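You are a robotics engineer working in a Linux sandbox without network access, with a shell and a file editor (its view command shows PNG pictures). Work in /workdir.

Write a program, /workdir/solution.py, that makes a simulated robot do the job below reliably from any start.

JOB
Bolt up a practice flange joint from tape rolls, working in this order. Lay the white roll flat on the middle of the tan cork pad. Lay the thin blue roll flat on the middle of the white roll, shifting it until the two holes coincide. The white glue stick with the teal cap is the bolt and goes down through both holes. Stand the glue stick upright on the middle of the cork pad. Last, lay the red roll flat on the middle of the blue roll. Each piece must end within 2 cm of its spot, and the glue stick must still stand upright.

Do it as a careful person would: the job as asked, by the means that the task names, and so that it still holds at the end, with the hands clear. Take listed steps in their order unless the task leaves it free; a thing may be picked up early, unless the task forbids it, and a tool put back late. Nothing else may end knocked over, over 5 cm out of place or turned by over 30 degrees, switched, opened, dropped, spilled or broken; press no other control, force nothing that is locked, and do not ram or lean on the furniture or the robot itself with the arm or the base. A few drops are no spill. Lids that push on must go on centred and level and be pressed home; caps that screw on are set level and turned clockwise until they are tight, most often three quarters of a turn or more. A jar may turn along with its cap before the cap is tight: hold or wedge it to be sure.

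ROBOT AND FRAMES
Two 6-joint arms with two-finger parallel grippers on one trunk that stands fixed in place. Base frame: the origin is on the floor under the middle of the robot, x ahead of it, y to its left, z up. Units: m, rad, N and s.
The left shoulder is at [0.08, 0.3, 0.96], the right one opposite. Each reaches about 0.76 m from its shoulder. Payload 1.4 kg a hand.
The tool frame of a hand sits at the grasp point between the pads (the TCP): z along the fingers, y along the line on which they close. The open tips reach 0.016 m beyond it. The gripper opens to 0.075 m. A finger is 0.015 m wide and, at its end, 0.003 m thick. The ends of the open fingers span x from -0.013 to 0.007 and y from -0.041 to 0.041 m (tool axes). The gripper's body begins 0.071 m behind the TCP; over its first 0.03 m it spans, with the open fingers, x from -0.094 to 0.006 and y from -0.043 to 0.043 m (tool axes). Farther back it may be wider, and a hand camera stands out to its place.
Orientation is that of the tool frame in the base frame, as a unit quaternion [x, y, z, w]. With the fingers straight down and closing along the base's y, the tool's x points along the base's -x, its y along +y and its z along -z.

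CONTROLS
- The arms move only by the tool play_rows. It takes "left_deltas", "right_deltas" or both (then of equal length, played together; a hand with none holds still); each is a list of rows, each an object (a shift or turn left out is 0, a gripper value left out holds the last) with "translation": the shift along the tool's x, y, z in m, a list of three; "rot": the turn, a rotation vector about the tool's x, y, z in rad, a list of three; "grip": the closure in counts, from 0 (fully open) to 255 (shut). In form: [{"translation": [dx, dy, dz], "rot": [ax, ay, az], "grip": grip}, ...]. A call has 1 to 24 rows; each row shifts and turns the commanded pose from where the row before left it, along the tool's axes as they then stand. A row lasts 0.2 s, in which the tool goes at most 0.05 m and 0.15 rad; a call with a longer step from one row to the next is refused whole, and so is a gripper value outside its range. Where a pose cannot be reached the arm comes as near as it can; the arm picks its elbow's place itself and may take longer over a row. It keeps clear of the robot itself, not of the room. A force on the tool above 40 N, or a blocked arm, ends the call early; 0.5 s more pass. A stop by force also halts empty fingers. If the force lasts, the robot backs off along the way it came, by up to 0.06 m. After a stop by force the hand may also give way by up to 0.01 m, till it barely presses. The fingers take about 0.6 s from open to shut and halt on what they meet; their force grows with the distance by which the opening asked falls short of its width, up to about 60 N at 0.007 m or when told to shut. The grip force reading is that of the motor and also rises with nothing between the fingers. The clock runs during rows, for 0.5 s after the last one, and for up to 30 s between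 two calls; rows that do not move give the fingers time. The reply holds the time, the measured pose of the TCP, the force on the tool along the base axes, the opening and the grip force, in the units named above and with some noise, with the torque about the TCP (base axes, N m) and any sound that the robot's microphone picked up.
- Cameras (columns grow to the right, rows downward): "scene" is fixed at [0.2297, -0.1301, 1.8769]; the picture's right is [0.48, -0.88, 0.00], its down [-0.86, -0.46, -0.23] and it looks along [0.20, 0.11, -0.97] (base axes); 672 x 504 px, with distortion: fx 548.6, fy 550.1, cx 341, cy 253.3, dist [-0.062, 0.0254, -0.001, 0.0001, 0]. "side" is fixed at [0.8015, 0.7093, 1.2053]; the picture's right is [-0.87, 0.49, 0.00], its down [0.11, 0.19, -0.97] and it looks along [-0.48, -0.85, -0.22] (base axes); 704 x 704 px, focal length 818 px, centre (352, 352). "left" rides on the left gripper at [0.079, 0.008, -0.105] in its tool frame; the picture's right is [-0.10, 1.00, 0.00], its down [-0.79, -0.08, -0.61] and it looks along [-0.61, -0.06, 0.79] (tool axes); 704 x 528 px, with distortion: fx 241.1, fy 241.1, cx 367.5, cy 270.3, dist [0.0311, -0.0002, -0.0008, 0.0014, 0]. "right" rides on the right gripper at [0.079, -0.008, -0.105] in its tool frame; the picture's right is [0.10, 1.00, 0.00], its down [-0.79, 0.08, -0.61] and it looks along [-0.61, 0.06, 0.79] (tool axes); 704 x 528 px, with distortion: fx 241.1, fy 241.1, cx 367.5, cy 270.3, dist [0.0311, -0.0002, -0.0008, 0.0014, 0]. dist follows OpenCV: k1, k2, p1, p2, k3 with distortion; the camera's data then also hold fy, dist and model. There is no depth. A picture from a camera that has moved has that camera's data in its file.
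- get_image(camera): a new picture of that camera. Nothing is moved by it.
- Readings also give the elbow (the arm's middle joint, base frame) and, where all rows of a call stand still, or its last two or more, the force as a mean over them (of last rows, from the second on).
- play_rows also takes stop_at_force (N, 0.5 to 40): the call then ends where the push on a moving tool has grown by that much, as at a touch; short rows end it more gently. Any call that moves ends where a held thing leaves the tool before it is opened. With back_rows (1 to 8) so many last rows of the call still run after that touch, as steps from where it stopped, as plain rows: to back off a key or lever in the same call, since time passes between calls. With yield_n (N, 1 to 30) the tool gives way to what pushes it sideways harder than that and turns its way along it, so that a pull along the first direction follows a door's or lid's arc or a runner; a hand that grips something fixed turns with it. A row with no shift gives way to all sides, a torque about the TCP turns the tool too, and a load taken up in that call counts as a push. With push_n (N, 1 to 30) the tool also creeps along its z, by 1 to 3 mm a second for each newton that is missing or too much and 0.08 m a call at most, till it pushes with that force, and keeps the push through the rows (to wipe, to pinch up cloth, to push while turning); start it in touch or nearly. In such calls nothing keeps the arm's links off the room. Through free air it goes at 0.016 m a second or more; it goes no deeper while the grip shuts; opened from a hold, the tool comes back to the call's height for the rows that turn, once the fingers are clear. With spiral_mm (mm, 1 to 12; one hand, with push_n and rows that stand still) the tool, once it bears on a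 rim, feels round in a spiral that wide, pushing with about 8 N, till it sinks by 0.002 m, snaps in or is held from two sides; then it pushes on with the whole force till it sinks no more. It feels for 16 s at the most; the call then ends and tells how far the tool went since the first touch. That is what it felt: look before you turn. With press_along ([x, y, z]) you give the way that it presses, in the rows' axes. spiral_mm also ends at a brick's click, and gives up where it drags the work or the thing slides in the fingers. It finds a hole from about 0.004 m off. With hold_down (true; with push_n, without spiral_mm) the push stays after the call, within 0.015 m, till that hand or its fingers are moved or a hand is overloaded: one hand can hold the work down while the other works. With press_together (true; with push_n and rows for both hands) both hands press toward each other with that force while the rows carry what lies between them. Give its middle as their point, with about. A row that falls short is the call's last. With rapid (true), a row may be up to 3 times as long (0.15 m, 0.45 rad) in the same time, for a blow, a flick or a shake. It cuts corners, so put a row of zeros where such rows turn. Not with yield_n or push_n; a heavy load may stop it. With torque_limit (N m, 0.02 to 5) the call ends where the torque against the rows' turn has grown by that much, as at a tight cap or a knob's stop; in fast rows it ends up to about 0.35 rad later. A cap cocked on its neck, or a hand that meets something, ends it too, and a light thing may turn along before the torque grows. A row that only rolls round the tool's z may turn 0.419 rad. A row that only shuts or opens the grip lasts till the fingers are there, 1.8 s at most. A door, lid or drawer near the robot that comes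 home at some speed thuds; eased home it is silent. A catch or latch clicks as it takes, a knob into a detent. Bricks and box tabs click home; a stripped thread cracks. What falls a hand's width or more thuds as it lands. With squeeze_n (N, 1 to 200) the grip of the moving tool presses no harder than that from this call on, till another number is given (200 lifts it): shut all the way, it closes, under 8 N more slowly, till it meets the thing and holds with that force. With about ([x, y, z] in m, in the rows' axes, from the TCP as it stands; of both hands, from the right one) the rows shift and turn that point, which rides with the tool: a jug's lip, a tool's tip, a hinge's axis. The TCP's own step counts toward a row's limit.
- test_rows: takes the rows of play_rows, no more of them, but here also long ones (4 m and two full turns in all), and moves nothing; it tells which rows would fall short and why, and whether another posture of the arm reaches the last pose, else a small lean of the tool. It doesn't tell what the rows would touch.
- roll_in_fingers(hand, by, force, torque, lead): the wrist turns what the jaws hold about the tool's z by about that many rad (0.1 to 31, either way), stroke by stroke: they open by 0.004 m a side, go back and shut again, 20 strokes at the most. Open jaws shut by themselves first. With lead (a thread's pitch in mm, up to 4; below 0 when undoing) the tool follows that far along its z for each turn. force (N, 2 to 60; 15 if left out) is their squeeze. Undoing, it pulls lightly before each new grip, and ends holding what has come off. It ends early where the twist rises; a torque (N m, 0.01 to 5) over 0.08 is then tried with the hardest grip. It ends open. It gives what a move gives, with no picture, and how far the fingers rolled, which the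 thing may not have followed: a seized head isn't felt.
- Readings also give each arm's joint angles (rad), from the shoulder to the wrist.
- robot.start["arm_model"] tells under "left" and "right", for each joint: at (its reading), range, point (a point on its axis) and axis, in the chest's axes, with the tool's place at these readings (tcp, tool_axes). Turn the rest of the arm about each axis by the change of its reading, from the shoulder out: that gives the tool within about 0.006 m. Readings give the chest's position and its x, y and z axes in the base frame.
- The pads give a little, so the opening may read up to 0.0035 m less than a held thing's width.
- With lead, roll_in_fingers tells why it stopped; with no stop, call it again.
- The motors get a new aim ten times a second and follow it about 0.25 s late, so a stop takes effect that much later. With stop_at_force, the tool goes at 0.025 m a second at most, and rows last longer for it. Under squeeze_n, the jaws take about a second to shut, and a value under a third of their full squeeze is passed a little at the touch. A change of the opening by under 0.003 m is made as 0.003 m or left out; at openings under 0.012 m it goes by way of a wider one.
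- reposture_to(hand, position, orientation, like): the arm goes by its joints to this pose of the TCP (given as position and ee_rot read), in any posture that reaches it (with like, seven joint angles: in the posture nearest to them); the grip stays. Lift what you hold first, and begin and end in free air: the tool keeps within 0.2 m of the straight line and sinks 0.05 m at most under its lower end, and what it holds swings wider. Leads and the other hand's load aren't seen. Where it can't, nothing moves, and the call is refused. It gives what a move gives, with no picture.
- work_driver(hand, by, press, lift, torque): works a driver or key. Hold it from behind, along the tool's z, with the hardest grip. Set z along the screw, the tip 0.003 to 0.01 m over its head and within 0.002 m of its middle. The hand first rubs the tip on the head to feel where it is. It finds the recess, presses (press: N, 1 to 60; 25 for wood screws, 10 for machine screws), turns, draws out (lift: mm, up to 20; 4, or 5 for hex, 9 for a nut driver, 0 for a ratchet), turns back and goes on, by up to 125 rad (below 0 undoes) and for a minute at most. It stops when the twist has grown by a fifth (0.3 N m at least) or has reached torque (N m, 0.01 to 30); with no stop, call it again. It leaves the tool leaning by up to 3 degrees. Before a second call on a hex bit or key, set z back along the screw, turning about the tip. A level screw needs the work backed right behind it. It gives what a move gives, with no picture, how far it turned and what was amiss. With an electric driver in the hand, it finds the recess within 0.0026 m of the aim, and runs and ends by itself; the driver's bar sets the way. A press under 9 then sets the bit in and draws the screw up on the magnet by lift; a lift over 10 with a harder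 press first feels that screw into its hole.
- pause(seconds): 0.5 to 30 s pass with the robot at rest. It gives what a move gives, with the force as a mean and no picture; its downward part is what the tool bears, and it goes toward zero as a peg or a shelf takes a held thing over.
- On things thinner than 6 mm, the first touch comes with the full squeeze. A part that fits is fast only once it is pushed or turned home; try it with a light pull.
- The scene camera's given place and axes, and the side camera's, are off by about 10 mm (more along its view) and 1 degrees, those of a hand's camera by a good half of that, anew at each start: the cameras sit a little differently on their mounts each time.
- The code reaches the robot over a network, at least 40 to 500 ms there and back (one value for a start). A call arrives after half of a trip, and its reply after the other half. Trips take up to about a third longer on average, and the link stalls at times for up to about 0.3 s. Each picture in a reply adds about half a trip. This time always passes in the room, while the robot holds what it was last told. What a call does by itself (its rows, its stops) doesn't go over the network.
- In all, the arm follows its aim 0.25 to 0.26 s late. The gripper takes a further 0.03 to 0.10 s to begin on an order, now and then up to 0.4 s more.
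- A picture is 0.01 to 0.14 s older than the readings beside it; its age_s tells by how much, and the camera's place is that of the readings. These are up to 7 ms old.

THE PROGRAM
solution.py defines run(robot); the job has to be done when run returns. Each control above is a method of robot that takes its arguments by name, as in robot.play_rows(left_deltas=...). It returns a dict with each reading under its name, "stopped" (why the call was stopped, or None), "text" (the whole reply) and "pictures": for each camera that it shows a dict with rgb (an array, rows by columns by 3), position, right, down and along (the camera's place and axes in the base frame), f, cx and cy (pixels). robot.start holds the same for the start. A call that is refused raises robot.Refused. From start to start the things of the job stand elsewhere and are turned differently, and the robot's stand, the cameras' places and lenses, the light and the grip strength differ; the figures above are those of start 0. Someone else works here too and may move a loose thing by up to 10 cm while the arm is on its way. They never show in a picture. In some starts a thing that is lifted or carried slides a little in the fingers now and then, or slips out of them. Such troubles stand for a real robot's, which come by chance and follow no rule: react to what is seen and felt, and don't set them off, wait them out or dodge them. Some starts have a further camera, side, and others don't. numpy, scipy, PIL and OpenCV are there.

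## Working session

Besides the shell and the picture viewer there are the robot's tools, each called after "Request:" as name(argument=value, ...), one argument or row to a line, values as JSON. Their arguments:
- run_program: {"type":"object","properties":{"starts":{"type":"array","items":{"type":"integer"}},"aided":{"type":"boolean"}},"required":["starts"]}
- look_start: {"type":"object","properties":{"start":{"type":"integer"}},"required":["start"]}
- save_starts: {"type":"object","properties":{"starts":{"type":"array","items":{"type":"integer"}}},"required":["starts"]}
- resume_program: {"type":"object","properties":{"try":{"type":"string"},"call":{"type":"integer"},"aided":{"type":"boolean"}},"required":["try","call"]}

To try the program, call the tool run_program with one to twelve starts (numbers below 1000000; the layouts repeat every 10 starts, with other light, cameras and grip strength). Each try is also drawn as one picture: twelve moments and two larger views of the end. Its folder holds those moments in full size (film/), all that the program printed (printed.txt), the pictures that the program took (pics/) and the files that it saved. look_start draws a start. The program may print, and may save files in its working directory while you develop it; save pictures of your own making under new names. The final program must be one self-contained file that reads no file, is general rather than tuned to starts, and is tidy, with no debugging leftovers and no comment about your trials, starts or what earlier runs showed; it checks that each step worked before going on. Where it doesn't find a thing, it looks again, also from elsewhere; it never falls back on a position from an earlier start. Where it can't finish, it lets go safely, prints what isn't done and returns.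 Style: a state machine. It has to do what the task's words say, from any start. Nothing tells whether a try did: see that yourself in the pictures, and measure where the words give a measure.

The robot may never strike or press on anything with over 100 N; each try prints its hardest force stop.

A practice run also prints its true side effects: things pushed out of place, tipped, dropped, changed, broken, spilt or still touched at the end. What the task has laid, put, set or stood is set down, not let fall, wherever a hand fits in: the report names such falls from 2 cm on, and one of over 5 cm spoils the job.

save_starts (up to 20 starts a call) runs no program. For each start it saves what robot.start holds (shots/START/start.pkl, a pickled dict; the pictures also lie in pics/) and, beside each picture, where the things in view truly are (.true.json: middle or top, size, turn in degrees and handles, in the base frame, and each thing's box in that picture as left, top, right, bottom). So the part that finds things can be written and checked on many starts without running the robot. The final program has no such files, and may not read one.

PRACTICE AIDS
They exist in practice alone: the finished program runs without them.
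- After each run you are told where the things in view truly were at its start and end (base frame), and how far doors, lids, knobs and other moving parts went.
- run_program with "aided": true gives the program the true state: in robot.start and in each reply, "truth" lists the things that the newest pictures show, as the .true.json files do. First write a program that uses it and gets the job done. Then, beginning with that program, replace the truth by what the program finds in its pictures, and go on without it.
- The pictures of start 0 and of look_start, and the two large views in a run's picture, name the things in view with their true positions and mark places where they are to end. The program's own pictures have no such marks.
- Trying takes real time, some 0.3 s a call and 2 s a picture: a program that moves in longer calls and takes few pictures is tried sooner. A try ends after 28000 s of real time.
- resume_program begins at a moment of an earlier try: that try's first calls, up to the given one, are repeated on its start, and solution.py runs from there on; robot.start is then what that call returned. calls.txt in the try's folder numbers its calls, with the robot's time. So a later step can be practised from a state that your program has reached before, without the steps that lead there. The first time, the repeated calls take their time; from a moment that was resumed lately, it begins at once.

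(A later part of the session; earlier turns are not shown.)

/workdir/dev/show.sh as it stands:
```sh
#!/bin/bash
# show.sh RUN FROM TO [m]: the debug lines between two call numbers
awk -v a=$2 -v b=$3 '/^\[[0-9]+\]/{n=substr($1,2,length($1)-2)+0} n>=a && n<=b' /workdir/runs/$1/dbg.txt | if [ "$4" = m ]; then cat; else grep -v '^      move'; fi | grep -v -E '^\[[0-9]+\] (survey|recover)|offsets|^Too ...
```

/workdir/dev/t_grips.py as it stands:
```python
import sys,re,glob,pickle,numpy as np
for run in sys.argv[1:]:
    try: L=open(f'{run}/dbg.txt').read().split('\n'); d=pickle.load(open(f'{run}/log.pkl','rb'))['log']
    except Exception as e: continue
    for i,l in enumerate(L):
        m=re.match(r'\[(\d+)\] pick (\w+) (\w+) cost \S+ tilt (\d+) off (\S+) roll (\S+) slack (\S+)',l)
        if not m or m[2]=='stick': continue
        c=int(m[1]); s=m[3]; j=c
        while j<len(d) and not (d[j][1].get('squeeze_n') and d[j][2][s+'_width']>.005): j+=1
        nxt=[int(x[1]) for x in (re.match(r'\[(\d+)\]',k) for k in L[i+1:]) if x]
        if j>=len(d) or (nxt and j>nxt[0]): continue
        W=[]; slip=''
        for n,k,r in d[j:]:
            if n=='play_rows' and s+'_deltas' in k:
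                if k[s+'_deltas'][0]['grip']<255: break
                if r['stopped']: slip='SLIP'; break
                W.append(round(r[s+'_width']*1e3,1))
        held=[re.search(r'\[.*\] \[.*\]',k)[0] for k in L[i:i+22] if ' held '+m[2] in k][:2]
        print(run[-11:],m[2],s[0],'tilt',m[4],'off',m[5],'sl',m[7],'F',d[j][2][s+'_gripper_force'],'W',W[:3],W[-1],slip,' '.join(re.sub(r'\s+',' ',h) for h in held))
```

Request:
run_program(
  starts=[10,11,12,14,15,16,17,18,19],
)

```text
start 10: the program ran to its end; ended at 366 s after 255 calls; force stops 0; side effects: none; picture: runs/017_start10/film.png
truly, at the start (base frame, m): parcel tape roll middle [0.433, -0.212, 0.924], turned 81.0 degrees; cork pad middle [0.469, -0.045, 0.904], turned -106.0 degrees; masking tape middle [0.617, 0.064, 0.912], turned -79.0 degrees; glue stick middle [0.42, 0.265, 0.948], turned -14.0 degrees; parcel tape roll middle [0.586, -0.268, 0.924], turned -98.0 degrees; wax sponge middle [0.53, 0.224, 0.916]; care cards drawer middle [0.542, -0.46, 0.755], slid to 0.0 (shut 0.0, open 0.32); swing tags drawer middle [0.542, 0.08, 0.755], slid to 0.0 (shut 0.0, open 0.32); open wax tin middle [0.7, 0.31, 0.908], turned -180.0 degrees
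truly, at the end (base frame, m): parcel tape roll middle [0.469, -0.049, 0.932], turned 96.0 degrees; cork pad middle [0.469, -0.045, 0.904], turned -106.0 degrees; masking tape middle [0.474, -0.052, 0.968], turned -98.0 degrees; glue stick middle [0.474, -0.043, 0.956], turned -124.0 degrees; parcel tape roll middle [0.476, -0.051, 1.005], turned -32.0 degrees; wax sponge middle [0.53, 0.224, 0.916]; care cards drawer middle [0.542, -0.46, 0.755], slid to 0.0 (shut 0.0, open 0.32)
truly, parts that move: care cards drawer slides from 0 (shut) to 320 (open) mm: 0 at the start, 0 to 0 on the way, 0 at the end; swing tags drawer slides from 0 (shut) to 320 (open) mm: 0 at the start, 0 to 0 on the way, 0 at the end
SAB blue at [517  -8 995]
Trouble: practice drop.
The blue roll has slipped out of the fingers.
SAB stick at [642  98 954]
Trouble: practice drop.
The glue stick has slipped out of the fingers.
The joint is done.

start 11: the program ran to its end; ended at 696 s after 387 calls; force stops 0; side effects: none; picture: runs/017_start11/film.png
truly, at the start (base frame, m): parcel tape roll middle [0.551, -0.145, 0.924], turned 171.0 degrees; cork pad middle [0.59, 0.01, 0.904], turned -165.0 degrees; masking tape middle [0.639, 0.17, 0.912], turned -163.0 degrees; glue stick middle [0.52, 0.155, 0.948], turned 139.0 degrees; parcel tape roll middle [0.754, -0.226, 0.924], turned 150.0 degrees; wax sponge middle [0.599, 0.3, 0.916]; care cards drawer middle [0.642, -0.46, 0.755], slid to 0.0 (shut 0.0, open 0.32); swing tags drawer middle [0.642, 0.08, 0.755], slid to 0.0 (shut 0.0, open 0.32); open wax tin middle [0.8, 0.31, 0.908], turned -180.0 degrees
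truly, at the end (base frame, m): parcel tape roll middle [0.593, 0.009, 0.932], turned -150.0 degrees; cork pad middle [0.59, 0.01, 0.904], turned -165.0 degrees; masking tape middle [0.593, 0.01, 0.968], turned 84.0 degrees; glue stick middle [0.595, 0.011, 0.956], turned 76.0 degrees; parcel tape roll middle [0.593, 0.01, 1.005], turned -176.0 degrees; wax sponge middle [0.599, 0.3, 0.916]
truly, parts that move: care cards drawer slides from 0 (shut) to 320 (open) mm: 0 at the start, 0 to 0 on the way, 0 at the end; swing tags drawer slides from 0 (shut) to 320 (open) mm: 0 at the start, 0 to 0 on the way, 0 at the end; sensitivity dial turns from 0 (shut) to 70 (open) degrees: -0 at the start, -0 to -0 on the way, -0 at the end
SAB blue at [ 611   40 1000]
Trouble: practice drop.
The blue roll has slipped out of the fingers.
Drew the blue roll nearer.
Trouble: the left arm stopped: stopped in row 13 (left hand): the held thing left the tool; the commanded pose
The blue roll has slipped out of the fingers.
Trouble: the left arm stopped: stopped in row 9 (left hand): the held thing left the tool; the commanded pose 
Trouble: the white roll is not where it was.
SAB stick at [599 178 951]
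Trouble: practice drop.
The glue stick has slipped out of the fingers.
Handed the glue stick over.
Drew the red roll nearer.
The joint is done.

start 12: the program ran to its end; ended at 416 s after 249 calls; force stops 0; side effects: none; picture: runs/017_start12/film.png
truly, at the start (base frame, m): parcel tape roll middle [0.548, -0.228, 0.924], turned -84.0 degrees; cork pad middle [0.57, -0.055, 0.904], turned 21.0 degrees; masking tape middle [0.546, 0.103, 0.912], turned -25.0 degrees; glue stick middle [0.515, 0.234, 0.948], turned 90.0 degrees; parcel tape roll middle [0.779, -0.178, 0.924], turned 170.0 degrees; wax sponge middle [0.63, 0.246, 0.916]; care cards drawer middle [0.642, -0.56, 0.755], slid to 0.0 (shut 0.0, open 0.32); swing tags drawer middle [0.642, -0.02, 0.755], slid to 0.0 (shut 0.0, open 0.32); open wax tin middle [0.8, 0.21, 0.908], turned -180.0 degrees
truly, at the end (base frame, m): parcel tape roll middle [0.573, -0.059, 0.932], turned -65.0 degrees; cork pad middle [0.57, -0.055, 0.904], turned 21.0 degrees; masking tape middle [0.577, -0.061, 0.968], turned -26.0 degrees; glue stick middle [0.576, -0.054, 0.956], turned 51.0 degrees; parcel tape roll middle [0.58, -0.061, 1.005], turned 152.0 degrees; wax sponge middle [0.63, 0.246, 0.916]
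truly, parts that move: care cards drawer slides from 0 (shut) to 320 (open) mm: 0 at the start, 0 to 0 on the way, 0 at the end; swing tags drawer slides from 0 (shut) to 320 (open) mm: 0 at the start, 0 to 0 on the way, 0 at the end
SAB blue at [ 609   33 1003]
Trouble: practice drop.
The blue roll has slipped out of the fingers.
SAB stick at [600  61 959]
Trouble: practice drop.
The glue stick has slipped out of the fingers.
Handed the glue stick over.
Drew the red roll nearer.
Trouble: the right arm stopped: stopped in row 6 (right hand): the held thing left the tool; the commanded pos
The red roll has slipped out of the fingers.
The joint is done.

start 14: the program ran to its end; ended at 403 s after 224 calls; force stops 0; side effects: none; picture: runs/017_start14/film.png
truly, at the start (base frame, m): parcel tape roll middle [0.586, -0.178, 0.924], turned 121.0 degrees; cork pad middle [0.601, 0.007, 0.904], turned 89.0 degrees; masking tape middle [0.663, 0.162, 0.912], turned -108.0 degrees; glue stick middle [0.561, 0.235, 0.948], turned -24.0 degrees; parcel tape roll middle [0.756, -0.242, 0.924], turned -137.0 degrees; wax sponge middle [0.68, 0.296, 0.916]; care cards drawer middle [0.692, -0.51, 0.755], slid to 0.0 (shut 0.0, open 0.32); swing tags drawer middle [0.692, 0.03, 0.755], slid to 0.0 (shut 0.0, open 0.32)
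truly, at the end (base frame, m): parcel tape roll middle [0.6, 0.007, 0.932], turned 149.0 degrees; cork pad middle [0.601, 0.007, 0.904], turned 89.0 degrees; masking tape middle [0.602, 0.007, 0.968], turned -155.0 degrees; glue stick middle [0.605, 0.01, 0.956], turned -30.0 degrees; parcel tape roll middle [0.603, 0.008, 1.005], turned -109.0 degrees
truly, parts that move: care cards drawer slides from 0 (shut) to 320 (open) mm: 0 at the start, 0 to 0 on the way, 0 at the end; swing tags drawer slides from 0 (shut) to 320 (open) mm: 0 at the start, 0 to 0 on the way, 0 at the end; sensitivity dial turns from 0 (shut) to 70 (open) degrees: -0 at the start, -0 to -0 on the way, -0 at the end
SAB blue at [ 668   80 1002]
Trouble: practice drop.
The blue roll has slipped out of the fingers.
SAB stick at [639 180 953]
Trouble: practice drop.
The glue stick has slipped out of the fingers.
Handed the glue stick over.
Drew the red roll nearer.
The joint is done.

start 15: the program ran to its end; ended at 457 s after 222 calls; force stops 0; side effects: none; picture: runs/017_start15/film.png
truly, at the start (base frame, m): parcel tape roll middle [0.55, -0.145, 0.924], turned -58.0 degrees; cork pad middle [0.527, 0.033, 0.904], turned 80.0 degrees; masking tape middle [0.592, 0.209, 0.912], turned 39.0 degrees; glue stick middle [0.557, 0.323, 0.948], turned 50.0 degrees; parcel tape roll middle [0.766, -0.136, 0.924], turned 151.0 degrees; wax sponge middle [0.661, 0.35, 0.916]; care cards drawer middle [0.642, -0.41, 0.755], slid to 0.0 (shut 0.0, open 0.32); swing tags drawer middle [0.642, 0.13, 0.755], slid to 0.0 (shut 0.0, open 0.32); open wax tin middle [0.8, 0.36, 0.908], turned -180.0 degrees
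truly, at the end (base frame, m): parcel tape roll middle [0.53, 0.034, 0.932], turned -38.0 degrees; cork pad middle [0.527, 0.033, 0.904], turned 80.0 degrees; masking tape middle [0.532, 0.033, 0.968], turned 14.0 degrees; glue stick middle [0.531, 0.03, 0.956], turned 135.0 degrees; parcel tape roll middle [0.535, 0.036, 1.005], turned 167.0 degrees; wax sponge middle [0.661, 0.35, 0.916]; care cards drawer middle [0.642, -0.41, 0.755], slid to 0.0 (shut 0.0, open 0.32)
truly, parts that move: care cards drawer slides from 0 (shut) to 320 (open) mm: 0 at the start, 0 to 0 on the way, 0 at the end; swing tags drawer slides from 0 (shut) to 320 (open) mm: 0 at the start, 0 to 0 on the way, 0 at the end; sensitivity dial turns from 0 (shut) to 70 (open) degrees: -0 at the start, -0 to -0 on the way, -0 at the end
SAB blue at [577  93 992]
Trouble: practice drop.
The blue roll has slipped out of the fingers.
SAB stick at [638 100 953]
Trouble: practice drop.
The glue stick has slipped out of the fingers.
Drew the red roll nearer.
The joint is done.

start 16: the program ran to its end; ended at 338 s after 215 calls; force stops 0; side effects: none; picture: runs/017_start16/film.png
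truly, at the start (base frame, m): parcel tape roll middle [0.539, -0.287, 0.924], turned -3.0 degrees; cork pad middle [0.448, -0.092, 0.904], turned -112.0 degrees; masking tape middle [0.63, 0.0, 0.912], turned -143.0 degrees; glue stick middle [0.472, 0.225, 0.948], turned -177.0 degrees; parcel tape roll middle [0.692, -0.316, 0.924], turned -79.0 degrees; wax sponge middle [0.602, 0.2, 0.916]; care cards drawer middle [0.542, -0.56, 0.755], slid to 0.0 (shut 0.0, open 0.32); swing tags drawer middle [0.542, -0.02, 0.755], slid to 0.0 (shut 0.0, open 0.32); open wax tin middle [0.7, 0.21, 0.908], turned -180.0 degrees
truly, at the end (base frame, m): parcel tape roll middle [0.452, -0.096, 0.932], turned 18.0 degrees; cork pad middle [0.448, -0.092, 0.904], turned -112.0 degrees; masking tape middle [0.453, -0.098, 0.968], turned 155.0 degrees; glue stick middle [0.452, -0.089, 0.956], turned 10.0 degrees; parcel tape roll middle [0.452, -0.097, 1.005], turned -65.0 degrees; care cards drawer middle [0.542, -0.56, 0.755], slid to 0.0 (shut 0.0, open 0.32); wax sponge middle [0.602, 0.2, 0.916]
truly, parts that move: care cards drawer slides from 0 (shut) to 320 (open) mm: 0 at the start, 0 to 0 on the way, 0 at the end; swing tags drawer slides from 0 (shut) to 320 (open) mm: 0 at the start, 0 to 0 on the way, 0 at the end; sensitivity dial turns from 0 (shut) to 70 (open) degrees: -0 at the start, -0 to -0 on the way, -0 at the end; needle detector switch turns from -7 (shut) to 7 (open) degrees: -7 at the start, -7 to -7 on the way, -7 at the end
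SAB blue at [ 493  -62 1000]
Trouble: practice drop.
The blue roll has slipped out of the fingers.
SAB stick at [478 101 954]
Trouble: practice drop.
The glue stick has slipped out of the fingers.
Handed the glue stick over.
Trouble: the right arm stopped: stopped in row 15 (right hand): the held thing left the tool; the commanded po
The red roll has slipped out of the fingers.
The joint is done.

start 17: the program ran to its end; ended at 620 s after 325 calls; force stops 0; side effects: none; picture: runs/017_start17/film.png
truly, at the start (base frame, m): parcel tape roll middle [0.533, -0.199, 0.924], turned -6.0 degrees; cork pad middle [0.562, -0.018, 0.904], turned 175.0 degrees; masking tape middle [0.693, 0.178, 0.912], turned 84.0 degrees; glue stick middle [0.525, 0.192, 0.948], turned -176.0 degrees; parcel tape roll middle [0.802, -0.106, 0.924], turned -127.0 degrees; wax sponge middle [0.658, 0.3, 0.916]; care cards drawer middle [0.642, -0.46, 0.755], slid to 0.0 (shut 0.0, open 0.32); swing tags drawer middle [0.642, 0.08, 0.755], slid to 0.0 (shut 0.0, open 0.32); open wax tin middle [0.8, 0.31, 0.908], turned -180.0 degrees
truly, at the end (base frame, m): parcel tape roll middle [0.565, -0.017, 0.932], turned 31.0 degrees; cork pad middle [0.562, -0.018, 0.904], turned 175.0 degrees; masking tape middle [0.567, -0.019, 0.968], turned 36.0 degrees; glue stick middle [0.566, -0.018, 0.956], turned -90.0 degrees; parcel tape roll middle [0.569, -0.02, 1.005], turned -107.0 degrees; wax sponge middle [0.658, 0.3, 0.916]
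truly, parts that move: care cards drawer slides from 0 (shut) to 320 (open) mm: 0 at the start, 0 to 0 on the way, 0 at the end; swing tags drawer slides from 0 (shut) to 320 (open) mm: 0 at the start, 0 to 0 on the way, 0 at the end; sensitivity dial turns from 0 (shut) to 70 (open) degrees: -0 at the start, -0 to -0 on the way, -0 at the end
SAB blue at [ 635    1 1000]
Trouble: practice drop.
The blue roll has slipped out of the fingers.
Trouble: the left hand is held up.
Drew the blue roll nearer.
SAB stick at [601 181 957]
Trouble: practice drop.
The glue stick has slipped out of the fingers.
Handed the glue stick over.
Drew the red roll nearer.
The joint is done.

start 18: the program ran to its end; ended at 338 s after 224 calls; force stops 0; side effects: none; picture: runs/017_start18/film.png
truly, at the start (base frame, m): parcel tape roll middle [0.545, -0.218, 0.924], turned -57.0 degrees; cork pad middle [0.539, -0.062, 0.904], turned -95.0 degrees; masking tape middle [0.552, 0.094, 0.912], turned 59.0 degrees; glue stick middle [0.661, 0.173, 0.948], turned -53.0 degrees; parcel tape roll middle [0.701, -0.162, 0.924], turned 86.0 degrees; wax sponge middle [0.63, 0.26, 0.916]; care cards drawer middle [0.642, -0.41, 0.755], slid to 0.0 (shut 0.0, open 0.32); swing tags drawer middle [0.642, 0.13, 0.755], slid to 0.0 (shut 0.0, open 0.32); open wax tin middle [0.8, 0.36, 0.908], turned -180.0 degrees
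truly, at the end (base frame, m): parcel tape roll middle [0.537, -0.069, 0.932], turned -35.0 degrees; cork pad middle [0.539, -0.062, 0.904], turned -95.0 degrees; masking tape middle [0.54, -0.069, 0.968], turned 11.0 degrees; glue stick middle [0.543, -0.061, 0.956], turned -91.0 degrees; parcel tape roll middle [0.544, -0.067, 1.005], turned 113.0 degrees; wax sponge middle [0.63, 0.26, 0.916]
truly, parts that move: care cards drawer slides from 0 (shut) to 320 (open) mm: 0 at the start, 0 to 0 on the way, 0 at the end; swing tags drawer slides from 0 (shut) to 320 (open) mm: 0 at the start, 0 to 0 on the way, 0 at the end
SAB blue at [ 605    1 1006]
Trouble: practice drop.
The blue roll has slipped out of the fingers.
Drew the blue roll nearer.
SAB stick at [638 100 951]
Trouble: practice drop.
The glue stick has slipped out of the fingers.
The joint is done.

start 19: the program ran to its end; ended at 510 s after 258 calls; force stops 0; side effects: none; picture: runs/017_start19/film.png
truly, at the start (base frame, m): parcel tape roll middle [0.58, -0.184, 0.924], turned 180.0 degrees; cork pad middle [0.621, -0.025, 0.904], turned 174.0 degrees; masking tape middle [0.634, 0.104, 0.912], turned -91.0 degrees; glue stick middle [0.58, 0.218, 0.948], turned -74.0 degrees; parcel tape roll middle [0.813, -0.176, 0.924], turned -53.0 degrees; wax sponge middle [0.641, 0.3, 0.916]; care cards drawer middle [0.692, -0.46, 0.755], slid to 0.0 (shut 0.0, open 0.32); swing tags drawer middle [0.692, 0.08, 0.755], slid to 0.0 (shut 0.0, open 0.32)
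truly, at the end (base frame, m): parcel tape roll middle [0.624, -0.028, 0.932], turned 177.0 degrees; cork pad middle [0.621, -0.025, 0.904], turned 174.0 degrees; masking tape middle [0.628, -0.028, 0.968], turned -155.0 degrees; glue stick middle [0.625, -0.026, 0.956], turned 159.0 degrees; parcel tape roll middle [0.629, -0.028, 1.005], turned -56.0 degrees; wax sponge middle [0.641, 0.3, 0.916]
truly, parts that move: care cards drawer slides from 0 (shut) to 320 (open) mm: 0 at the start, 0 to 0 on the way, 0 at the end; swing tags drawer slides from 0 (shut) to 320 (open) mm: 0 at the start, 0 to 0 on the way, 0 at the end; sensitivity dial turns from 0 (shut) to 70 (open) degrees: -0 at the start, -0 to -0 on the way, -0 at the end
SAB blue at [ 656   34 1002]
Trouble: practice drop.
The blue roll has slipped out of the fingers.
SAB stick at [679 140 953]
Trouble: practice drop.
The glue stick has slipped out of the fingers.
Trouble: the glue stick is not where it was.
Drew the red roll nearer.
Drew the red roll nearer.
The joint is done.
```

```bash
cd /workdir/dev; ./show.sh 017_start11 60 260 | cut -c1-200
```

```text
    ov15 map {'red': [750, -219, 924], 'stick': [508, 164, 948], 'pad': [581, 18, 904], 'white': [586, 23, 932]} miss {'white': 7.1}
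SAB blue at [ 611   40 1000]
Trouble: practice drop.
The blue roll has slipped out of the fingers.
    ov16 map {'red': [749, -219, 924], 'stick': [508, 164, 948], 'pad': [581, 18, 904], 'white': [585, 22, 932], 'blue': [644, 67, 947, 41]} miss {'white': 6.2}
[75] drag blue left cost 16.81 tilt 70 off -58 roll 42 slack 26 goal [623 101 912]
    ov17 stick 0.93/64 s0 | white 0.84/67 s1 | red 0.98/44 s0 | T blue 0.90/138 s0 [-2  1 -1] do [2 5 0] [-0.3 -0.4  0.6]
    ov18 stick 0.89/66 s0 | white 0.82/66 s0 | pad 0.59/21 s0 | T blue 0.94/141 s0 [0 0 0] do [0 0 0] [-0.2  0.1 -0. ]
    ov19 white 0.79/53 s0 | stick 0.85/24 s1 | red 1.00/48 s0 | T blue 0.90/119 s0 [0 0 0] do [0 0 0] [ 0.1  0.1 -0. ]
Drew the blue roll nearer.
    ov20 map {'red': [749, -219, 924], 'stick': [508, 164, 948], 'pad': [581, 18, 904], 'white': [583, 14, 932], 'blue': [618, 91, 947, 36]} miss {'white': 4.5}
[90] pick blue left cost 1.05 tilt 59 off -15 roll -36 slack 48 goal [583  14 968]
    ov21 white 0.89/88 s0 | red 0.91/100 s0 | stick 0.10/8 s0 ** | T blue 0.95/105 s0 [-1  0 -3] do [-1 -2  0] [ 0.6  0.2 -0.5]
    ov22 white 0.96/76 s1 | stick 0.14/14 s0 ** | red 0.87/80 s1 | T blue 0.91/104 s0 [1 1 0] do [ 0 -1  0] [-0.   0.  -0.2]
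    ov23 white 0.88/74 s0 | red 0.84/45 s0 | pad 0.31/14 s0 ** | T blue 1.00/67 s0 [-1 -2  0] do [0 1 0] [0.1 0.  0. ]
    ov held blue 0.99/56 s0 [ 5 -1  0] [ 0.8  1.2 -1.1] w 0.017
    ov24 map {'red': [749, -219, 924], 'stick': [508, 164, 948], 'pad': [581, 18, 904], 'white': [583, 14, 932]} miss {'white': 5.0}
[102] place blue left cost 0.22 tilt 59 off 2 roll -1 slack 65 goal [583  14 969]
    !! call 103 stopped in row 13 (left hand): the held thing left the tool; the commanded pose is now the measured one []
Trouble: the left arm stopped: stopped in row 13 (left hand): the held thing left the tool; the commanded pose is now the measured one.
The blue roll has slipped out of the fingers.
    ov25 map {'red': [749, -219, 924], 'stick': [508, 164, 948], 'pad': [581, 18, 904], 'white': [573, -6, 932], 'blue': [626, 58, 948, 37]} miss {'white': 25.8}
[108] pick blue left cost 16.03 tilt 63 off -25 roll -36 slack 34 goal [626  58 948]
    ov26 white 0.93/61 s0 | red 0.81/68 s0 | pad 0.25/7 s0 ** | T blue 0.90/97 s0 [ 0 -1 -3] do [1 0 0] [-0.  -0.   0.2]
    ov27 white 0.94/68 s1 | red 0.81/60 s1 | pad 0.45/10 s0 ** | T blue 0.91/86 s0 [0 1 0] do [-1 -2  0] [-0.   0.  -0.2]
    ov28 white 0.89/61 s0 | pad 0.97/34 s0 | red 0.85/35 s0 | T blue 0.98/67 s0 [-1 -1  0] do [0 1 0] [ 0.1 -0.   0. ]
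    ov held blue 1.00/58 s0 [ 4 -1 -1] [-1.6 -0.1  0.9] w 0.0155
    ov29 map {'red': [750, -219, 924], 'stick': [508, 164, 948], 'pad': [581, 18, 904], 'white': [573, -6, 932]} miss {'white': 25.8}
[123] place blue left cost 2.90 tilt 56 off -7 roll 1 slack 52 goal [680 220 918]
    !! call 124 stopped in row 9 (left hand): the held thing left the tool; the commanded pose is now the measured one []
Trouble: the left arm stopped: stopped in row 9 (left hand): the held thing left the tool; the commanded pose is now the measured one.
The blue roll has slipped out of the fingers.
    ov30 map {'red': [750, -219, 924], 'stick': [508, 164, 948], 'pad': [581, 18, 904], 'white': [573, -7, 932], 'blue': [576, 75, 944, 37]} miss {'white': 26.3}
[129] pick blue left cost 4.74 tilt 49 off -1 roll -36 slack 51 goal [640 180 912]
    ov31 white 0.85/93 s0 | stick 0.90/64 s1 | red 0.94/112 s0 | T blue 0.97/142 s0 [0 0 1] do [-1  1  1] [-0.1  0.1  0.1]
    ov32 white 0.87/100 s2 | stick 0.88/63 s1 | red 0.94/111 s1 | T blue 0.96/137 s0 [0 1 0] do [-1 -2  0] [ 0.   0.1 -0.3]
    ov33 white 0.80/96 s0 | red 0.89/95 s0 | pad 0.85/21 s0 | T blue 0.95/93 s0 [ 0 -2  0] do [1 1 0] [ 0.  -0.   0.1]
    ov held blue 0.92/73 s0 [0 0 0] [-0.2 -0.   0. ] w 0.0166
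    ov34 map {'red': [750, -219, 924], 'stick': [508, 164, 948], 'pad': [581, 18, 904], 'white': [573, -7, 932]} miss {'white': 26.5}
[144] place blue left cost 4.33 tilt 44 off -18 roll 0 slack 40 goal [640 180 912]
    ov held blue 0.91/73 s0 [0 0 0] [-0.1 -0.2  0. ] w 0.0163
    ov35 stick 0.79/42 s1 | pad 0.93/45 s1 | white 0.82/45 s0 do [0 3 0] [-0.6 -0.   0. ]
    ov held blue 0.88/74 s0 [0 0 0] [ 0. -0. -0.] w 0.0163
    ov36 stick 0.77/40 s1 | pad 0.88/44 s0 | white 0.89/45 s0 do [ 0  0 -1] [-0.1  0.   0. ]
      touch 2 calls at [ 4 -1 -1] hold [ 5 46 12] lean 1.2
    ov37 map {'red': [750, -219, 924], 'stick': [508, 164, 948], 'pad': [581, 18, 904], 'white': [573, -7, 932], 'blue': [645, 180, 912]} miss {'white': 26.2}
[159] pick white right cost 0.36 tilt 50 off 2 roll -0 slack 63 goal [581  18 932]
    ov38 T white 0.94/135 s0 [0 1 0] | stick 0.91/86 s0 | blue 0.91/104 s0 do [-1  1  2] [-0.  -0.   0.4]
    ov39 T white 0.93/127 s0 [0 0 0] | stick 0.87/86 s0 | blue 0.85/96 s0 do [0 0 0] [ 0.   0.1 -0. ]
    ov40 T white 0.84/70 s0 [0 1 0] | stick 0.89/86 s1 | blue 0.94/42 s0 do [ 0 -1 -1] [-0. -0. -0.]
    ov held white 0.81/61 s0 [ 0  2 -1] [0.3 0.4 0. ] w 0.0181
    ov41 map {'red': [750, -219, 924], 'stick': [508, 164, 948], 'pad': [581, 18, 904], 'blue': [645, 180, 912]} miss {}
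[174] place white right cost 1.27 tilt 50 off -0 roll -1 slack 87 goal [ 600 -140  924]
    ov held white 0.87/60 s0 [0 0 0] [-0.1 -1.2  0. ] w 0.0181
    ov42 pad 0.98/92 s1 | blue 0.93/86 s0 | red 0.90/29 s1 do [-1  2  2] [ 0.4  1.  -0.5]
    ov held white 0.88/60 s0 [-1  0  1] [-0.6 -0.2 -0. ] w 0.0181
    ov43 pad 0.96/93 s1 | blue 0.92/77 s0 | red 0.93/29 s0 do [0 0 1] [ 0.1  0.  -0.1]
      touch 1 calls at [1 0 2] hold [ 12 -41   8] lean 0.8
    ov44 map {'red': [750, -219, 924], 'stick': [508, 164, 948], 'pad': [581, 18, 904], 'blue': [645, 180, 912], 'white': [604, -142, 924]} miss {}
[187] pick white right cost 0.28 tilt 50 off 0 roll 0 slack 88 goal [581  18 932]
    ov45 T white 0.07/125 s0 ** [ 1 -1  1] | pad 0.97/96 s0 | blue 0.89/96 s0 do [ 2 -1  0] [ 0.  -0.   0.2]
Trouble: the white roll is not where it was.
    ov46 map {'red': [749, -219, 924], 'stick': [508, 164, 948], 'pad': [581, 18, 904], 'blue': [645, 180, 912], 'white': [582, -216, 924]} miss {}
[194] pick white right cost 0.26 tilt 50 off 2 roll 0 slack 122 goal [581  18 932]
    ov47 T white 0.95/127 s0 [0 1 0] | pad 0.97/93 s1 | blue 0.92/59 s0 do [ 0 -1  1] [0.4 0.4 0.2]
    ov48 T white 0.96/127 s0 [0 0 0] | pad 0.98/92 s1 | blue 0.93/59 s0 do [0 0 0] [-0. -0.  0.]
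    ov49 T white 0.86/70 s0 [0 1 0] | pad 0.89/79 s1 | blue 0.96/37 s0 do [ 0 -1 -1] [-0.1  0.  -0.1]
    ov held white 0.78/60 s0 [ 1  3 -1] [ 0.  -0.3 -0. ] w 0.0204
    ov50 map {'red': [749, -219, 924], 'stick': [508, 164, 948], 'pad': [581, 18, 904], 'blue': [645, 180, 912]} miss {}
[207] place white right cost 0.09 tilt 50 off 15 roll -0 slack 56 goal [581  18 932]
    ov held white 0.83/60 s0 [0 0 0] [0.4 0.3 0. ] w 0.0204
    ov51 stick 0.94/86 s2 | T pad 1.00/44 s0 [0 1 0] | blue 0.93/40 s0 do [-1 -1 -2] [-0.7 -1.1 -0.1]
    ov held white 0.82/60 s0 [0 0 0] [ 0.2 -0.9 -0. ] w 0.0204
    ov52 stick 0.91/86 s1 | T pad 0.97/37 s0 [ 0 -1  0] | blue 0.85/22 s0 do [-1  1 -1] [ 0.1 -0.2  0.1]
      touch 1 calls at [2 1 2] hold [ 11 -41   8] lean 1.2
    ov53 map {'red': [750, -219, 924], 'stick': [508, 164, 948], 'pad': [581, 18, 904], 'blue': [645, 180, 912], 'white': [584, 17, 932]} miss {'white': 3.0}
[222] pick blue left cost 2.48 tilt 50 off -19 roll -0 slack 56 goal [584  17 968]
    ov54 stick 0.73/79 s0 | T blue 0.84/123 s0 [ 0 -1  0] | white 0.91/45 s0 do [0 1 2] [ 0.5 -0.2  0.3]
    ov55 stick 0.74/69 s1 | T blue 0.87/129 s0 [0 0 0] | white 0.91/48 s0 do [ 0 -1 -1] [ 0.1  0.  -0. ]
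    ov56 T blue 0.96/68 s0 [0 0 0] | stick 0.64/30 s0 | white 0.70/37 s0 do [0 0 0] [-0.1 -0.1  0. ]
    ov held blue 0.97/59 s0 [ 5 -1  1] [-0.6 -0.5  0. ] w 0.0174
    ov57 map {'red': [750, -219, 924], 'stick': [508, 164, 948], 'pad': [581, 18, 904], 'white': [584, 17, 932]} miss {'white': 3.1}
[238] place blue left cost 0.64 tilt 50 off -12 roll 0 slack 36 goal [584  17 969]
    ov held blue 0.97/59 s0 [0 0 0] [ 0.  -0.2  0. ] w 0.0174
    ov58 T white 0.89/94 s0 [0 0 0] | pad 1.00/29 s0 | red 0.00/7 s0 ** do [ 2 -2 -1] [-0.1 -0.1 -0.2]
    ov held blue 0.96/59 s0 [0 0 0] [-0. -0.  0.] w 0.017
    ov59 T white 0.92/94 s0 [0 0 0] | pad 1.00/30 s0 | red 0.00/6 s0 ** do [0 0 0] [0. 0. 0.]
    ov held blue 0.92/63 s0 [0 0 0] [-0.2 -0.1  0. ] w 0.017
    ov60 T white 0.91/78 s0 [1 1 0] | pad 0.96/37 s1 | red 0.00/2 s0 ** do [-1 -1 -1] [ 0.   0.  -0.1]
      touch 1 calls at [1 0 0] hold [ 7 46 14] lean 0.1
    ov61 map {'red': [750, -219, 924], 'stick': [508, 164, 948], 'pad': [581, 18, 904], 'white': [584, 18, 932], 'blue': [584, 18, 968]} miss {'white': 3.4, 'blue': 0.2}
[258] pick stick right cost 1.80 tilt 65 off -0 roll -0 slack 58 goal [581  18 956]
    ov62 T stick 0.92/78 s0 [ 0 -1  0] | blue 0.83/35 s1 | white 0.07/15 s0 ** do [ 1  1 -3] [-0.3 -0.4 -0.6]
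    ov63 T stick 0.97/81 s1 [ 1 -1  0] | blue 0.87/37 s0 | white 0.36/16 s0 ** do [-1  2  0] [-0.  -0.  -0.1]
    ov64 T stick 0.81/86 s0 [-1  1  0] | blue 0.99/29 s0 | white 0.84/24 s0 do [ 1 -1  0] [-0. -0.  0.]
    ov held stick 0.87/71 s0 [ 1  1 -1] [-1.2  0.9  0. ] w 0.0237
```

```bash
cd /workdir/dev; ./show.sh 017_start17 60 170 | cut -c1-200; OMP_NUM_THREADS=1 python t_grips.py ../runs/016_* ../runs/017_* | grep -v white | sort -k2,2 -k5,5n | cut -c1-170
```

```text
The blue roll has slipped out of the fingers.
    ov16 map {'red': [809, -99, 924], 'stick': [531, 200, 948], 'pad': [568, -10, 904], 'white': [569, -10, 932], 'blue': [644, 4, 948, 40]} miss {'white': 1.2}
[68] drag blue left cost 17.92 tilt 65 off -57 roll 40 slack 18 goal [609  76 912]
    ov17 white 0.82/78 s0 | red 0.92/56 s0 | pad 0.82/22 s0 | T blue 0.92/121 s1 [ 0  0 -2] do [3 3 0] [0.7 0.1 0.6]
Trouble: the left hand is held up.
    ov18 map {'red': [809, -99, 924], 'stick': [531, 200, 948], 'pad': [568, -10, 904], 'white': [569, -10, 932], 'blue': [648, 1, 947, 40]} miss {'white': 1.0}
[80] drag blue left cost 25.59 tilt 71 off -62 roll 45 slack 6 goal [629  79 912]
    ov19 white 0.86/60 s1 | red 0.92/33 s1 | pad 0.65/30 s0 | T blue 0.93/117 s3 [ 1  3 -3] do [ -4  -4 -11] [ 0.7  1.7 -0.6]
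    ov20 white 0.19/57 s1 ** | pad 0.03/26 s0 ** | red 0.00/34 s0 ** | T blue 0.93/146 s6 [-11   3 -18] do [1 0 0] [ 0.  -0.1 -0.2]
    ov21 white 0.42/29 s1 ** | red 0.04/38 s0 ** | pad 0.00/18 s0 ** | T blue 0.82/83 s1 [ 1 -5  6] do [0 1 0] [-0.  0.  0.]
Drew the blue roll nearer.
    ov22 map {'red': [809, -99, 924], 'stick': [531, 200, 948], 'pad': [568, -10, 904], 'white': [551, -23, 932], 'blue': [642, 43, 957, 17]} miss {'white': 21.0}
[94] pick blue left cost 3.15 tilt 46 off -5 roll -16 slack 35 goal [640 140 912]
    ov23 white 0.82/58 s3 | pad 0.19/27 s0 ** | red 0.89/66 s2 | T blue 0.97/151 s15 [  5   3 -41] do [2 2 9] [-1.  -2.   0.5]
    ov24 white 0.79/50 s1 | red 0.94/62 s0 | pad 0.67/15 s0 | T blue 0.93/123 s0 [1 2 1] do [-1  0  0] [ 0.4 -0.1 -0.3]
    ov25 white 0.54/31 s0 ** | pad 0.58/14 s0 | red 0.93/22 s0 | T blue 0.91/67 s0 [ 0 -1 -1] do [0 0 1] [-0. -0. -0.]
    ov held blue 0.97/58 s0 [2 0 1] [-0.3 -0.3  0. ] w 0.0175
    ov26 map {'red': [809, -99, 924], 'stick': [531, 200, 948], 'pad': [568, -10, 904], 'white': [551, -23, 932]} miss {'white': 21.1}
[108] place blue left cost 2.24 tilt 50 off -22 roll 0 slack 56 goal [640 140 913]
    ov held blue 0.97/58 s0 [0 0 0] [-0.  -0.1 -0. ] w 0.0175
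    ov27 white 0.95/45 s1 | pad 0.60/14 s0 | red 0.90/21 s0 do [-1 -2  3] [-0.8  0.2  0. ]
    ov held blue 0.97/58 s0 [0 0 0] [ 0. -0.  0.] w 0.0173
    ov28 white 0.97/43 s0 | pad 0.76/16 s0 | red 0.56/23 s0 do [ 0 -1  0] [0.1 0.  0. ]
    ov held blue 0.97/58 s0 [0 0 0] [ 0.1  0.1 -0. ] w 0.0173
    ov29 white 0.91/43 s0 | pad 0.57/14 s0 | red 0.95/21 s0 do [0 0 0] [-0.   0.  -0.1]
      touch 1 calls at [ 5 -1  2] hold [  8 -46  12] lean 1.7
    ov30 map {'red': [809, -99, 924], 'stick': [531, 200, 948], 'pad': [568, -10, 904], 'white': [551, -23, 932], 'blue': [646, 140, 912]} miss {'white': 21.1}
[123] pick white right cost 0.10 tilt 47 off 2 roll -0 slack 85 goal [568 -10 932]
    ov31 T white 0.94/136 s0 [0 0 0] | blue 0.84/85 s0 | stick 0.92/76 s0 do [ 1 -2  0] [ 0.5 -0.5 -0. ]
    ov32 T white 0.94/139 s0 [0 0 0] | blue 0.79/86 s0 | stick 0.95/76 s0 do [0 0 0] [ 0.  -0.   0.1]
    ov33 T white 0.95/69 s0 [ 0 -1  0] | stick 0.90/61 s1 | red 0.61/51 s0 do [ 0  1 -1] [-0.1  0.1 -0. ]
    ov held white 0.96/65 s1 [-2  5  0] [ 2.1 -1.3  0. ] w 0.0193
    ov34 map {'red': [809, -99, 924], 'stick': [531, 200, 948], 'pad': [568, -10, 904], 'blue': [647, 140, 912]} miss {}
[139] place white right cost 1.20 tilt 45 off 16 roll -1 slack 43 goal [ 640 -140  924]
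    ov held white 0.97/68 s0 [0 0 0] [ 0.3 -0.1  0. ] w 0.0193
    ov35 pad 0.99/70 s0 | blue 0.86/94 s0 | stick 0.93/76 s0 do [0 2 1] [-0.1  0.1  0. ]
    ov held white 0.96/69 s0 [0 0 0] [ 0.2 -0.2  0. ] w 0.0191
    ov36 pad 0.99/69 s0 | blue 0.89/83 s0 | stick 0.94/76 s0 do [0 0 0] [-0.1  0.1  0. ]
      touch 1 calls at [1 0 2] hold [ 10 -41   9] lean 0.4
    ov37 map {'red': [809, -99, 924], 'stick': [531, 200, 948], 'pad': [568, -10, 904], 'blue': [647, 140, 912], 'white': [642, -142, 924]} miss {}
[153] pick white right cost 0.12 tilt 47 off 6 roll -0 slack 49 goal [568 -10 932]
    ov38 T white 0.95/143 s0 [0 1 0] | pad 0.99/65 s0 | blue 0.94/109 s0 do [ 1 -3  0] [ 0.1  0.3 -0.3]
    ov39 T white 0.92/138 s0 [0 0 0] | pad 1.00/65 s0 | blue 0.91/107 s0 do [0 0 0] [ 0. -0.  0.]
    ov40 T white 0.65/69 s0 [0 0 0] | pad 0.98/59 s0 | blue 0.91/77 s0 do [0 0 0] [ 0. -0.  0.]
    ov held white 0.96/63 s0 [4 3 2] [ 0.1 -0.8  0. ] w 0.0227
    ov41 map {'red': [809, -99, 924], 'stick': [531, 200, 948], 'pad': [568, -10, 904], 'blue': [647, 140, 912]} miss {}
[167] place white right cost 0.00 tilt 47 off 2 roll 0 slack 67 goal [568 -10 932]
    ov held white 0.98/63 s0 [0 0 0] [ 0.1 -0.1 -0. ] w 0.0227
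    ov42 stick 0.92/76 s0 | T pad 1.00/31 s0 [0 0 0] | blue 0.92/57 s0 do [-1  1 -1] [-0.2 -0.3  0.1]
    ov held white 0.95/63 s0 [0 0 0] [ 0.1 -0.2 -0. ] w 0.0227
    ov43 stick 0.95/76 s1 | T pad 0.97/32 s0 [ 0 -1  0] | blue 0.88/33 s0 do [-1  1  0] [-0.1 -0.2  0.2]
      touch 1 calls at [2 2 2] hold [  9 -43   9] lean 1.2
017_start16 blue l tilt 34 off -11 sl 43 F 59.5 W [17.6, 19.8, 15.0] 15.0  [ 7 -6 -12] [ 2.7 -3.2 -0.4] [-3 2 2] [-2.3 1.5 0. ]
017_start10 blue l tilt 36 off -23 sl 43 F 59.9 W [18.9, 18.9, 18.9] 18.4  [ 8 -4 0] [-1.3 1.9 0.2] [ 1 -1 -2] [-0.9 -2.3 0. ]
017_start15 blue l tilt 38 off -0 sl 76 F 55.0 W [17.8, 17.8, 17.8] 17.8  [1 2 1] [ 0.4 -0.3 0. ]
017_start10 blue l tilt 44 off -13 sl 41 F 59.5 W [16.6, 16.6, 15.6] 15.6  [2 0 0] [ 0.5 -0.3 -0. ]
017_start18 blue r tilt 44 off -0 sl 51 F 51.1 W [18.3, 18.3, 16.9] 16.9  [ 0 -1 1] [-0.2 -0.5 0. ] [ 1 0 -1] [ 0.3 -2.3 0. ]
017_start17 blue l tilt 46 off -5 sl 35 F 52.9 W [17.5, 17.5, 17.5] 17.3  [2 0 1] [-0.3 -0.3 0. ] [0 0 0] [-0. -0.1 -0. ]
/016_start0 blue l tilt 47 off -8 sl 47 F 59.6 W [16.3, 16.3, 16.3] 16.3  [3 0 1] [-0.3 -0.5 0. ] [0 0 0] [ 0.1 0.1 -0. ]
017_start17 blue l tilt 47 off 0 sl 66 F 53.2 W [18.7, 18.7, 18.7] 18.7  [-2 3 1] [-0.1 -0.4 -0. ] [0 0 0] [ 0.1 -0. -0. ]
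017_start19 blue l tilt 47 off 5 sl 42 F 57.0 W [18.2, 18.2, 18.2] 18.2  [1 2 1] [-0.7 -0.7 0.9] [0 0 0] [ 0.2 0.3 -0. ]
017_start11 blue l tilt 49 off -1 sl 51 F 51.1 W [16.6, 16.6, 16.6] 16.3  [0 0 0] [-0.2 -0. 0. ] [0 0 0] [-0.1 -0.2 0. ]
/016_start2 blue r tilt 50 off 2 sl 50 F 58.7 W [18.9, 18.9, 18.9] 18.9  [5 3 1] [-0.1 -1. 0. ] [0 0 0] [-0. 0.1 0. ]
/016_start2 blue r tilt 50 off 4 sl 52 F 58.3 W [18.6, 18.6, 18.6] 18.6  [3 1 2] [-0.7 -0.5 0. ] [0 0 0] [-0. -0.2 0. ]
/016_start4 blue l tilt 50 off -8 sl 49 F 53.2 W [18.6, 18.6, 18.6] 18.6  [3 0 1] [ 0.3 -0.1 -0. ] [0 0 0] [ 0.1 -0.1 0. ]
/016_start8 blue l tilt 50 off -1 sl 68 F 51.0 W [18.5, 18.5, 18.5] 18.5  [0 0 0] [0. 0.2 0. ] [0 0 0] [-0.2 -0.4 -0. ]
017_start11 blue l tilt 50 off -19 sl 56 F 50.8 W [17.4, 17.4, 17.4] 17.0  [ 5 -1 1] [-0.6 -0.5 0. ] [0 0 0] [ 0. -0.2 0. ]
017_start12 blue r tilt 50 off 12 sl 34 F 58.1 W [17.7, 17.7, 17.7] 17.7  [1 0 1] [-0.3 -0.2 0. ]
017_start17 blue l tilt 50 off -25 sl 38 F 53.0 W [18.4, 18.4, 18.4] 18.4  [5 0 1] [-0.3 -0.9 -0. ]
017_start18 blue r tilt 50 off 12 sl 41 F 51.4 W [18.7, 18.7, 18.7] 18.7  [2 1 1] [-0.7 0.2 0. ]
/016_start1 blue l tilt 53 off 26 sl 45 F 50.8 W [18.5, 18.5, 18.5] 18.5  [3 1 0] [ 0.2 0.3 -0. ] [0 0 0] [ 0.2 0.2 -0. ]
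/016_start2 blue l tilt 53 off 2 sl 145 F 57.7 W [18.6, 18.6, 18.6] 18.6  [3 0 1] [ 0.4 -0.8 0. ] [-1 0 0] [-0.2 -0.1 0. ]
/016_start6 blue l tilt 53 off 14 sl 38 F 59.2 W [18.2, 18.2, 18.2] 17.4  [ 4 -3 0] [-0. -0.7 0. ] [ 2 -1 -2] [-1.9 -3.2 -0. ]
017_start11 blue l tilt 53 off 26 sl 43 F 50.8 W [18.9, 18.9, 18.9] 18.9  [5 3 1] [ 0.5 -0.7 -0. ]
017_start12 blue l tilt 53 off -0 sl 82 F 57.9 W [19.0, 19.0, 19.0] 18.7  [ 1 -2 2] [-0.3 -0.3 -0. ] [0 0 0] [-0.2 -0.1 -0. ]
017_start14 blue l tilt 53 off -4 sl 56 F 53.4 W [19.1, 19.1, 19.1] 18.7  [1 0 1] [0.2 0.1 0. ]
017_start16 blue l tilt 53 off 14 sl 36 F 59.3 W [18.0, 18.0, 18.0] 18.0  [ 1 -1 0] [-0.1 -0.3 -0. ]
017_start19 blue l tilt 53 off 34 sl 54 F 56.9 W [18.2, 18.2, 18.2] 18.2  [-1 -3 0] [-0.1 -0.6 0. ]
017_start14 blue l tilt 55 off 13 sl 22 F 52.7 W [19.9, 19.9, 19.9] 19.5  [0 0 0] [-0.5 -0.3 0. ] [0 0 0] [-0.2 -0.1 -0. ]
017_start11 blue l tilt 59 off -15 sl 48 F 51.1 W [17.0, 17.0, 17.0] 17.0 SLIP [ 5 -1 0] [ 0.8 1.2 -1.1]
017_start15 blue l tilt 59 off -42 sl 51 F 55.3 W [17.4, 17.4, 17.4] 17.0  [ 4 0 -1] [ 0.3 -0.8 0.1] [0 0 0] [-0.6 -0.2 0. ]
017_start11 blue l tilt 63 off -25 sl 34 F 51.0 W [15.9, 15.5] 15.5 SLIP [ 4 -1 -1] [-1.6 -0.1 0.9]
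/016_start0 red r tilt 35 off 1 sl 70 F 60.2 W [16.3, 16.0, 16.0] 16.0  [ 0 -1 0] [-0.2 0.2 -0. ]
017_start16 red r tilt 35 off -4 sl 49 F 58.9 W [21.2, 21.2, 21.2] 21.0  [ 0 -1 0] [0.1 0. 0. ] [0 0 0] [-0. 0.1 -0. ]
017_start10 red r tilt 38 off 2 sl 81 F 60.1 W [15.9, 15.9, 15.2] 15.2  [-1 0 1] [-0. 0. 0.] [ 0 0 -3] [ 2.6 -0.2 0. ]
/016_start6 red r tilt 47 off -10 sl 44 F 59.3 W [22.1, 22.1, 22.1] 22.1  [3 0 1] [-0.2 -0.3 0. ] [0 0 0] [ 0. -0. -0.]
/016_start0 red r tilt 50 off -11 sl 47 F 59.8 W [18.0, 18.0, 18.0] 17.7  [-1 -2 0] [-0.1 -0.1 -0. ] [0 0 0] [-0.2 -0.2 0. ]
017_start15 red r tilt 50 off 7 sl 91 F 54.9 W [19.2, 19.2, 19.2] 18.9  [0 2 0] [ 0.1 -0.2 -0. ] [0 0 0] [ 0.6 -0.1 0. ]
/016_start2 red r tilt 53 off -1 sl 53 F 58.3 W [22.3, 22.0, 22.0] 22.0  [3 4 1] [ 0.5 -0.6 -0. ]
/016_start2 red r tilt 53 off 1 sl 99 F 57.4 W [23.2, 23.2, 23.2] 23.2  [3 1 1] [-0. -0.1 0. ] [0 0 0] [-0.2 0.4 -0. ]
/016_start6 red r tilt 53 off 13 sl 35 F 59.3 W [22.9, 22.9, 22.9] 22.9  [2 3 0] [-0. -0.2 0. ]
017_start11 red r tilt 53 off -2 sl 74 F 50.9 W [22.6, 22.6, 22.6] 22.6  [1 3 0] [-0.2 0.1 -0. ] [ 1 0 -1] [-0.8 0.7 -0. ]
017_start12 red r tilt 53 off 2 sl 50 F 58.5 W [22.8, 22.8, 22.8] 22.4  [5 0 1] [-0.2 -0.6 -0. ] [0 0 0] [ 0. 0.5 -0. ]
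017_start12 red r tilt 53 off 2 sl 61 F 58.3 W [21.1, 21.1, 21.1] 21.1 SLIP [ 2 -1 1] [-0.1 -0.5 0. ]
017_start16 red r tilt 53 off -19 sl 38 F 59.1 W [16.4, 16.4, 16.4] 16.4 SLIP [ 4 -2 0] [-0.3 -0.4 -0. ]
017_start17 red r tilt 53 off -16 sl 96 F 53.4 W [20.9, 18.9, 18.9] 18.7  [6 0 0] [-1.3 -7.6 0.1] [0 0 0] [ 0.1 -0. 0. ]
/016_start4 red r tilt 56 off -1 sl 85 F 53.4 W [17.7, 17.7, 17.7] 17.7  [1 3 0] [ 0.1 0.4 -0. ]
/016_start8 red r tilt 56 off 10 sl 32 F 50.6 W [18.2, 17.2, 17.2] 17.2  [ 3 3 -2] [ 3.5 -1. -0. ]
017_start14 red r tilt 56 off -0 sl 88 F 53.4 W [18.7, 18.7, 18.3] 18.3  [2 1 0] [ 0.5 -0.2 0. ] [0 0 0] [ 0.2 -0.5 -0. ]
017_start18 red r tilt 56 off 14 sl 30 F 51.4 W [19.5, 15.1, 15.0] 15.0  [ 7 5 -7] [ 0.6 -1.4 -0. ] [0 0 0] [-0.1 -0.3 0. ]
017_start19 red r tilt 59 off -2 sl 107 F 56.8 W [16.0, 15.7, 15.7] 15.4  [0 1 0] [-0.7 -1. 0. ] [0 0 0] [-0. -0.4 0. ]
/016_start8 red r tilt 92 off 17 sl 54 F 51.0 W [16.8, 16.8, 16.8] 16.5  [1 0 2] [-1.2 0.2 -1.2] [ 1 0 -2] [-0.7 1.3 0. ]
```

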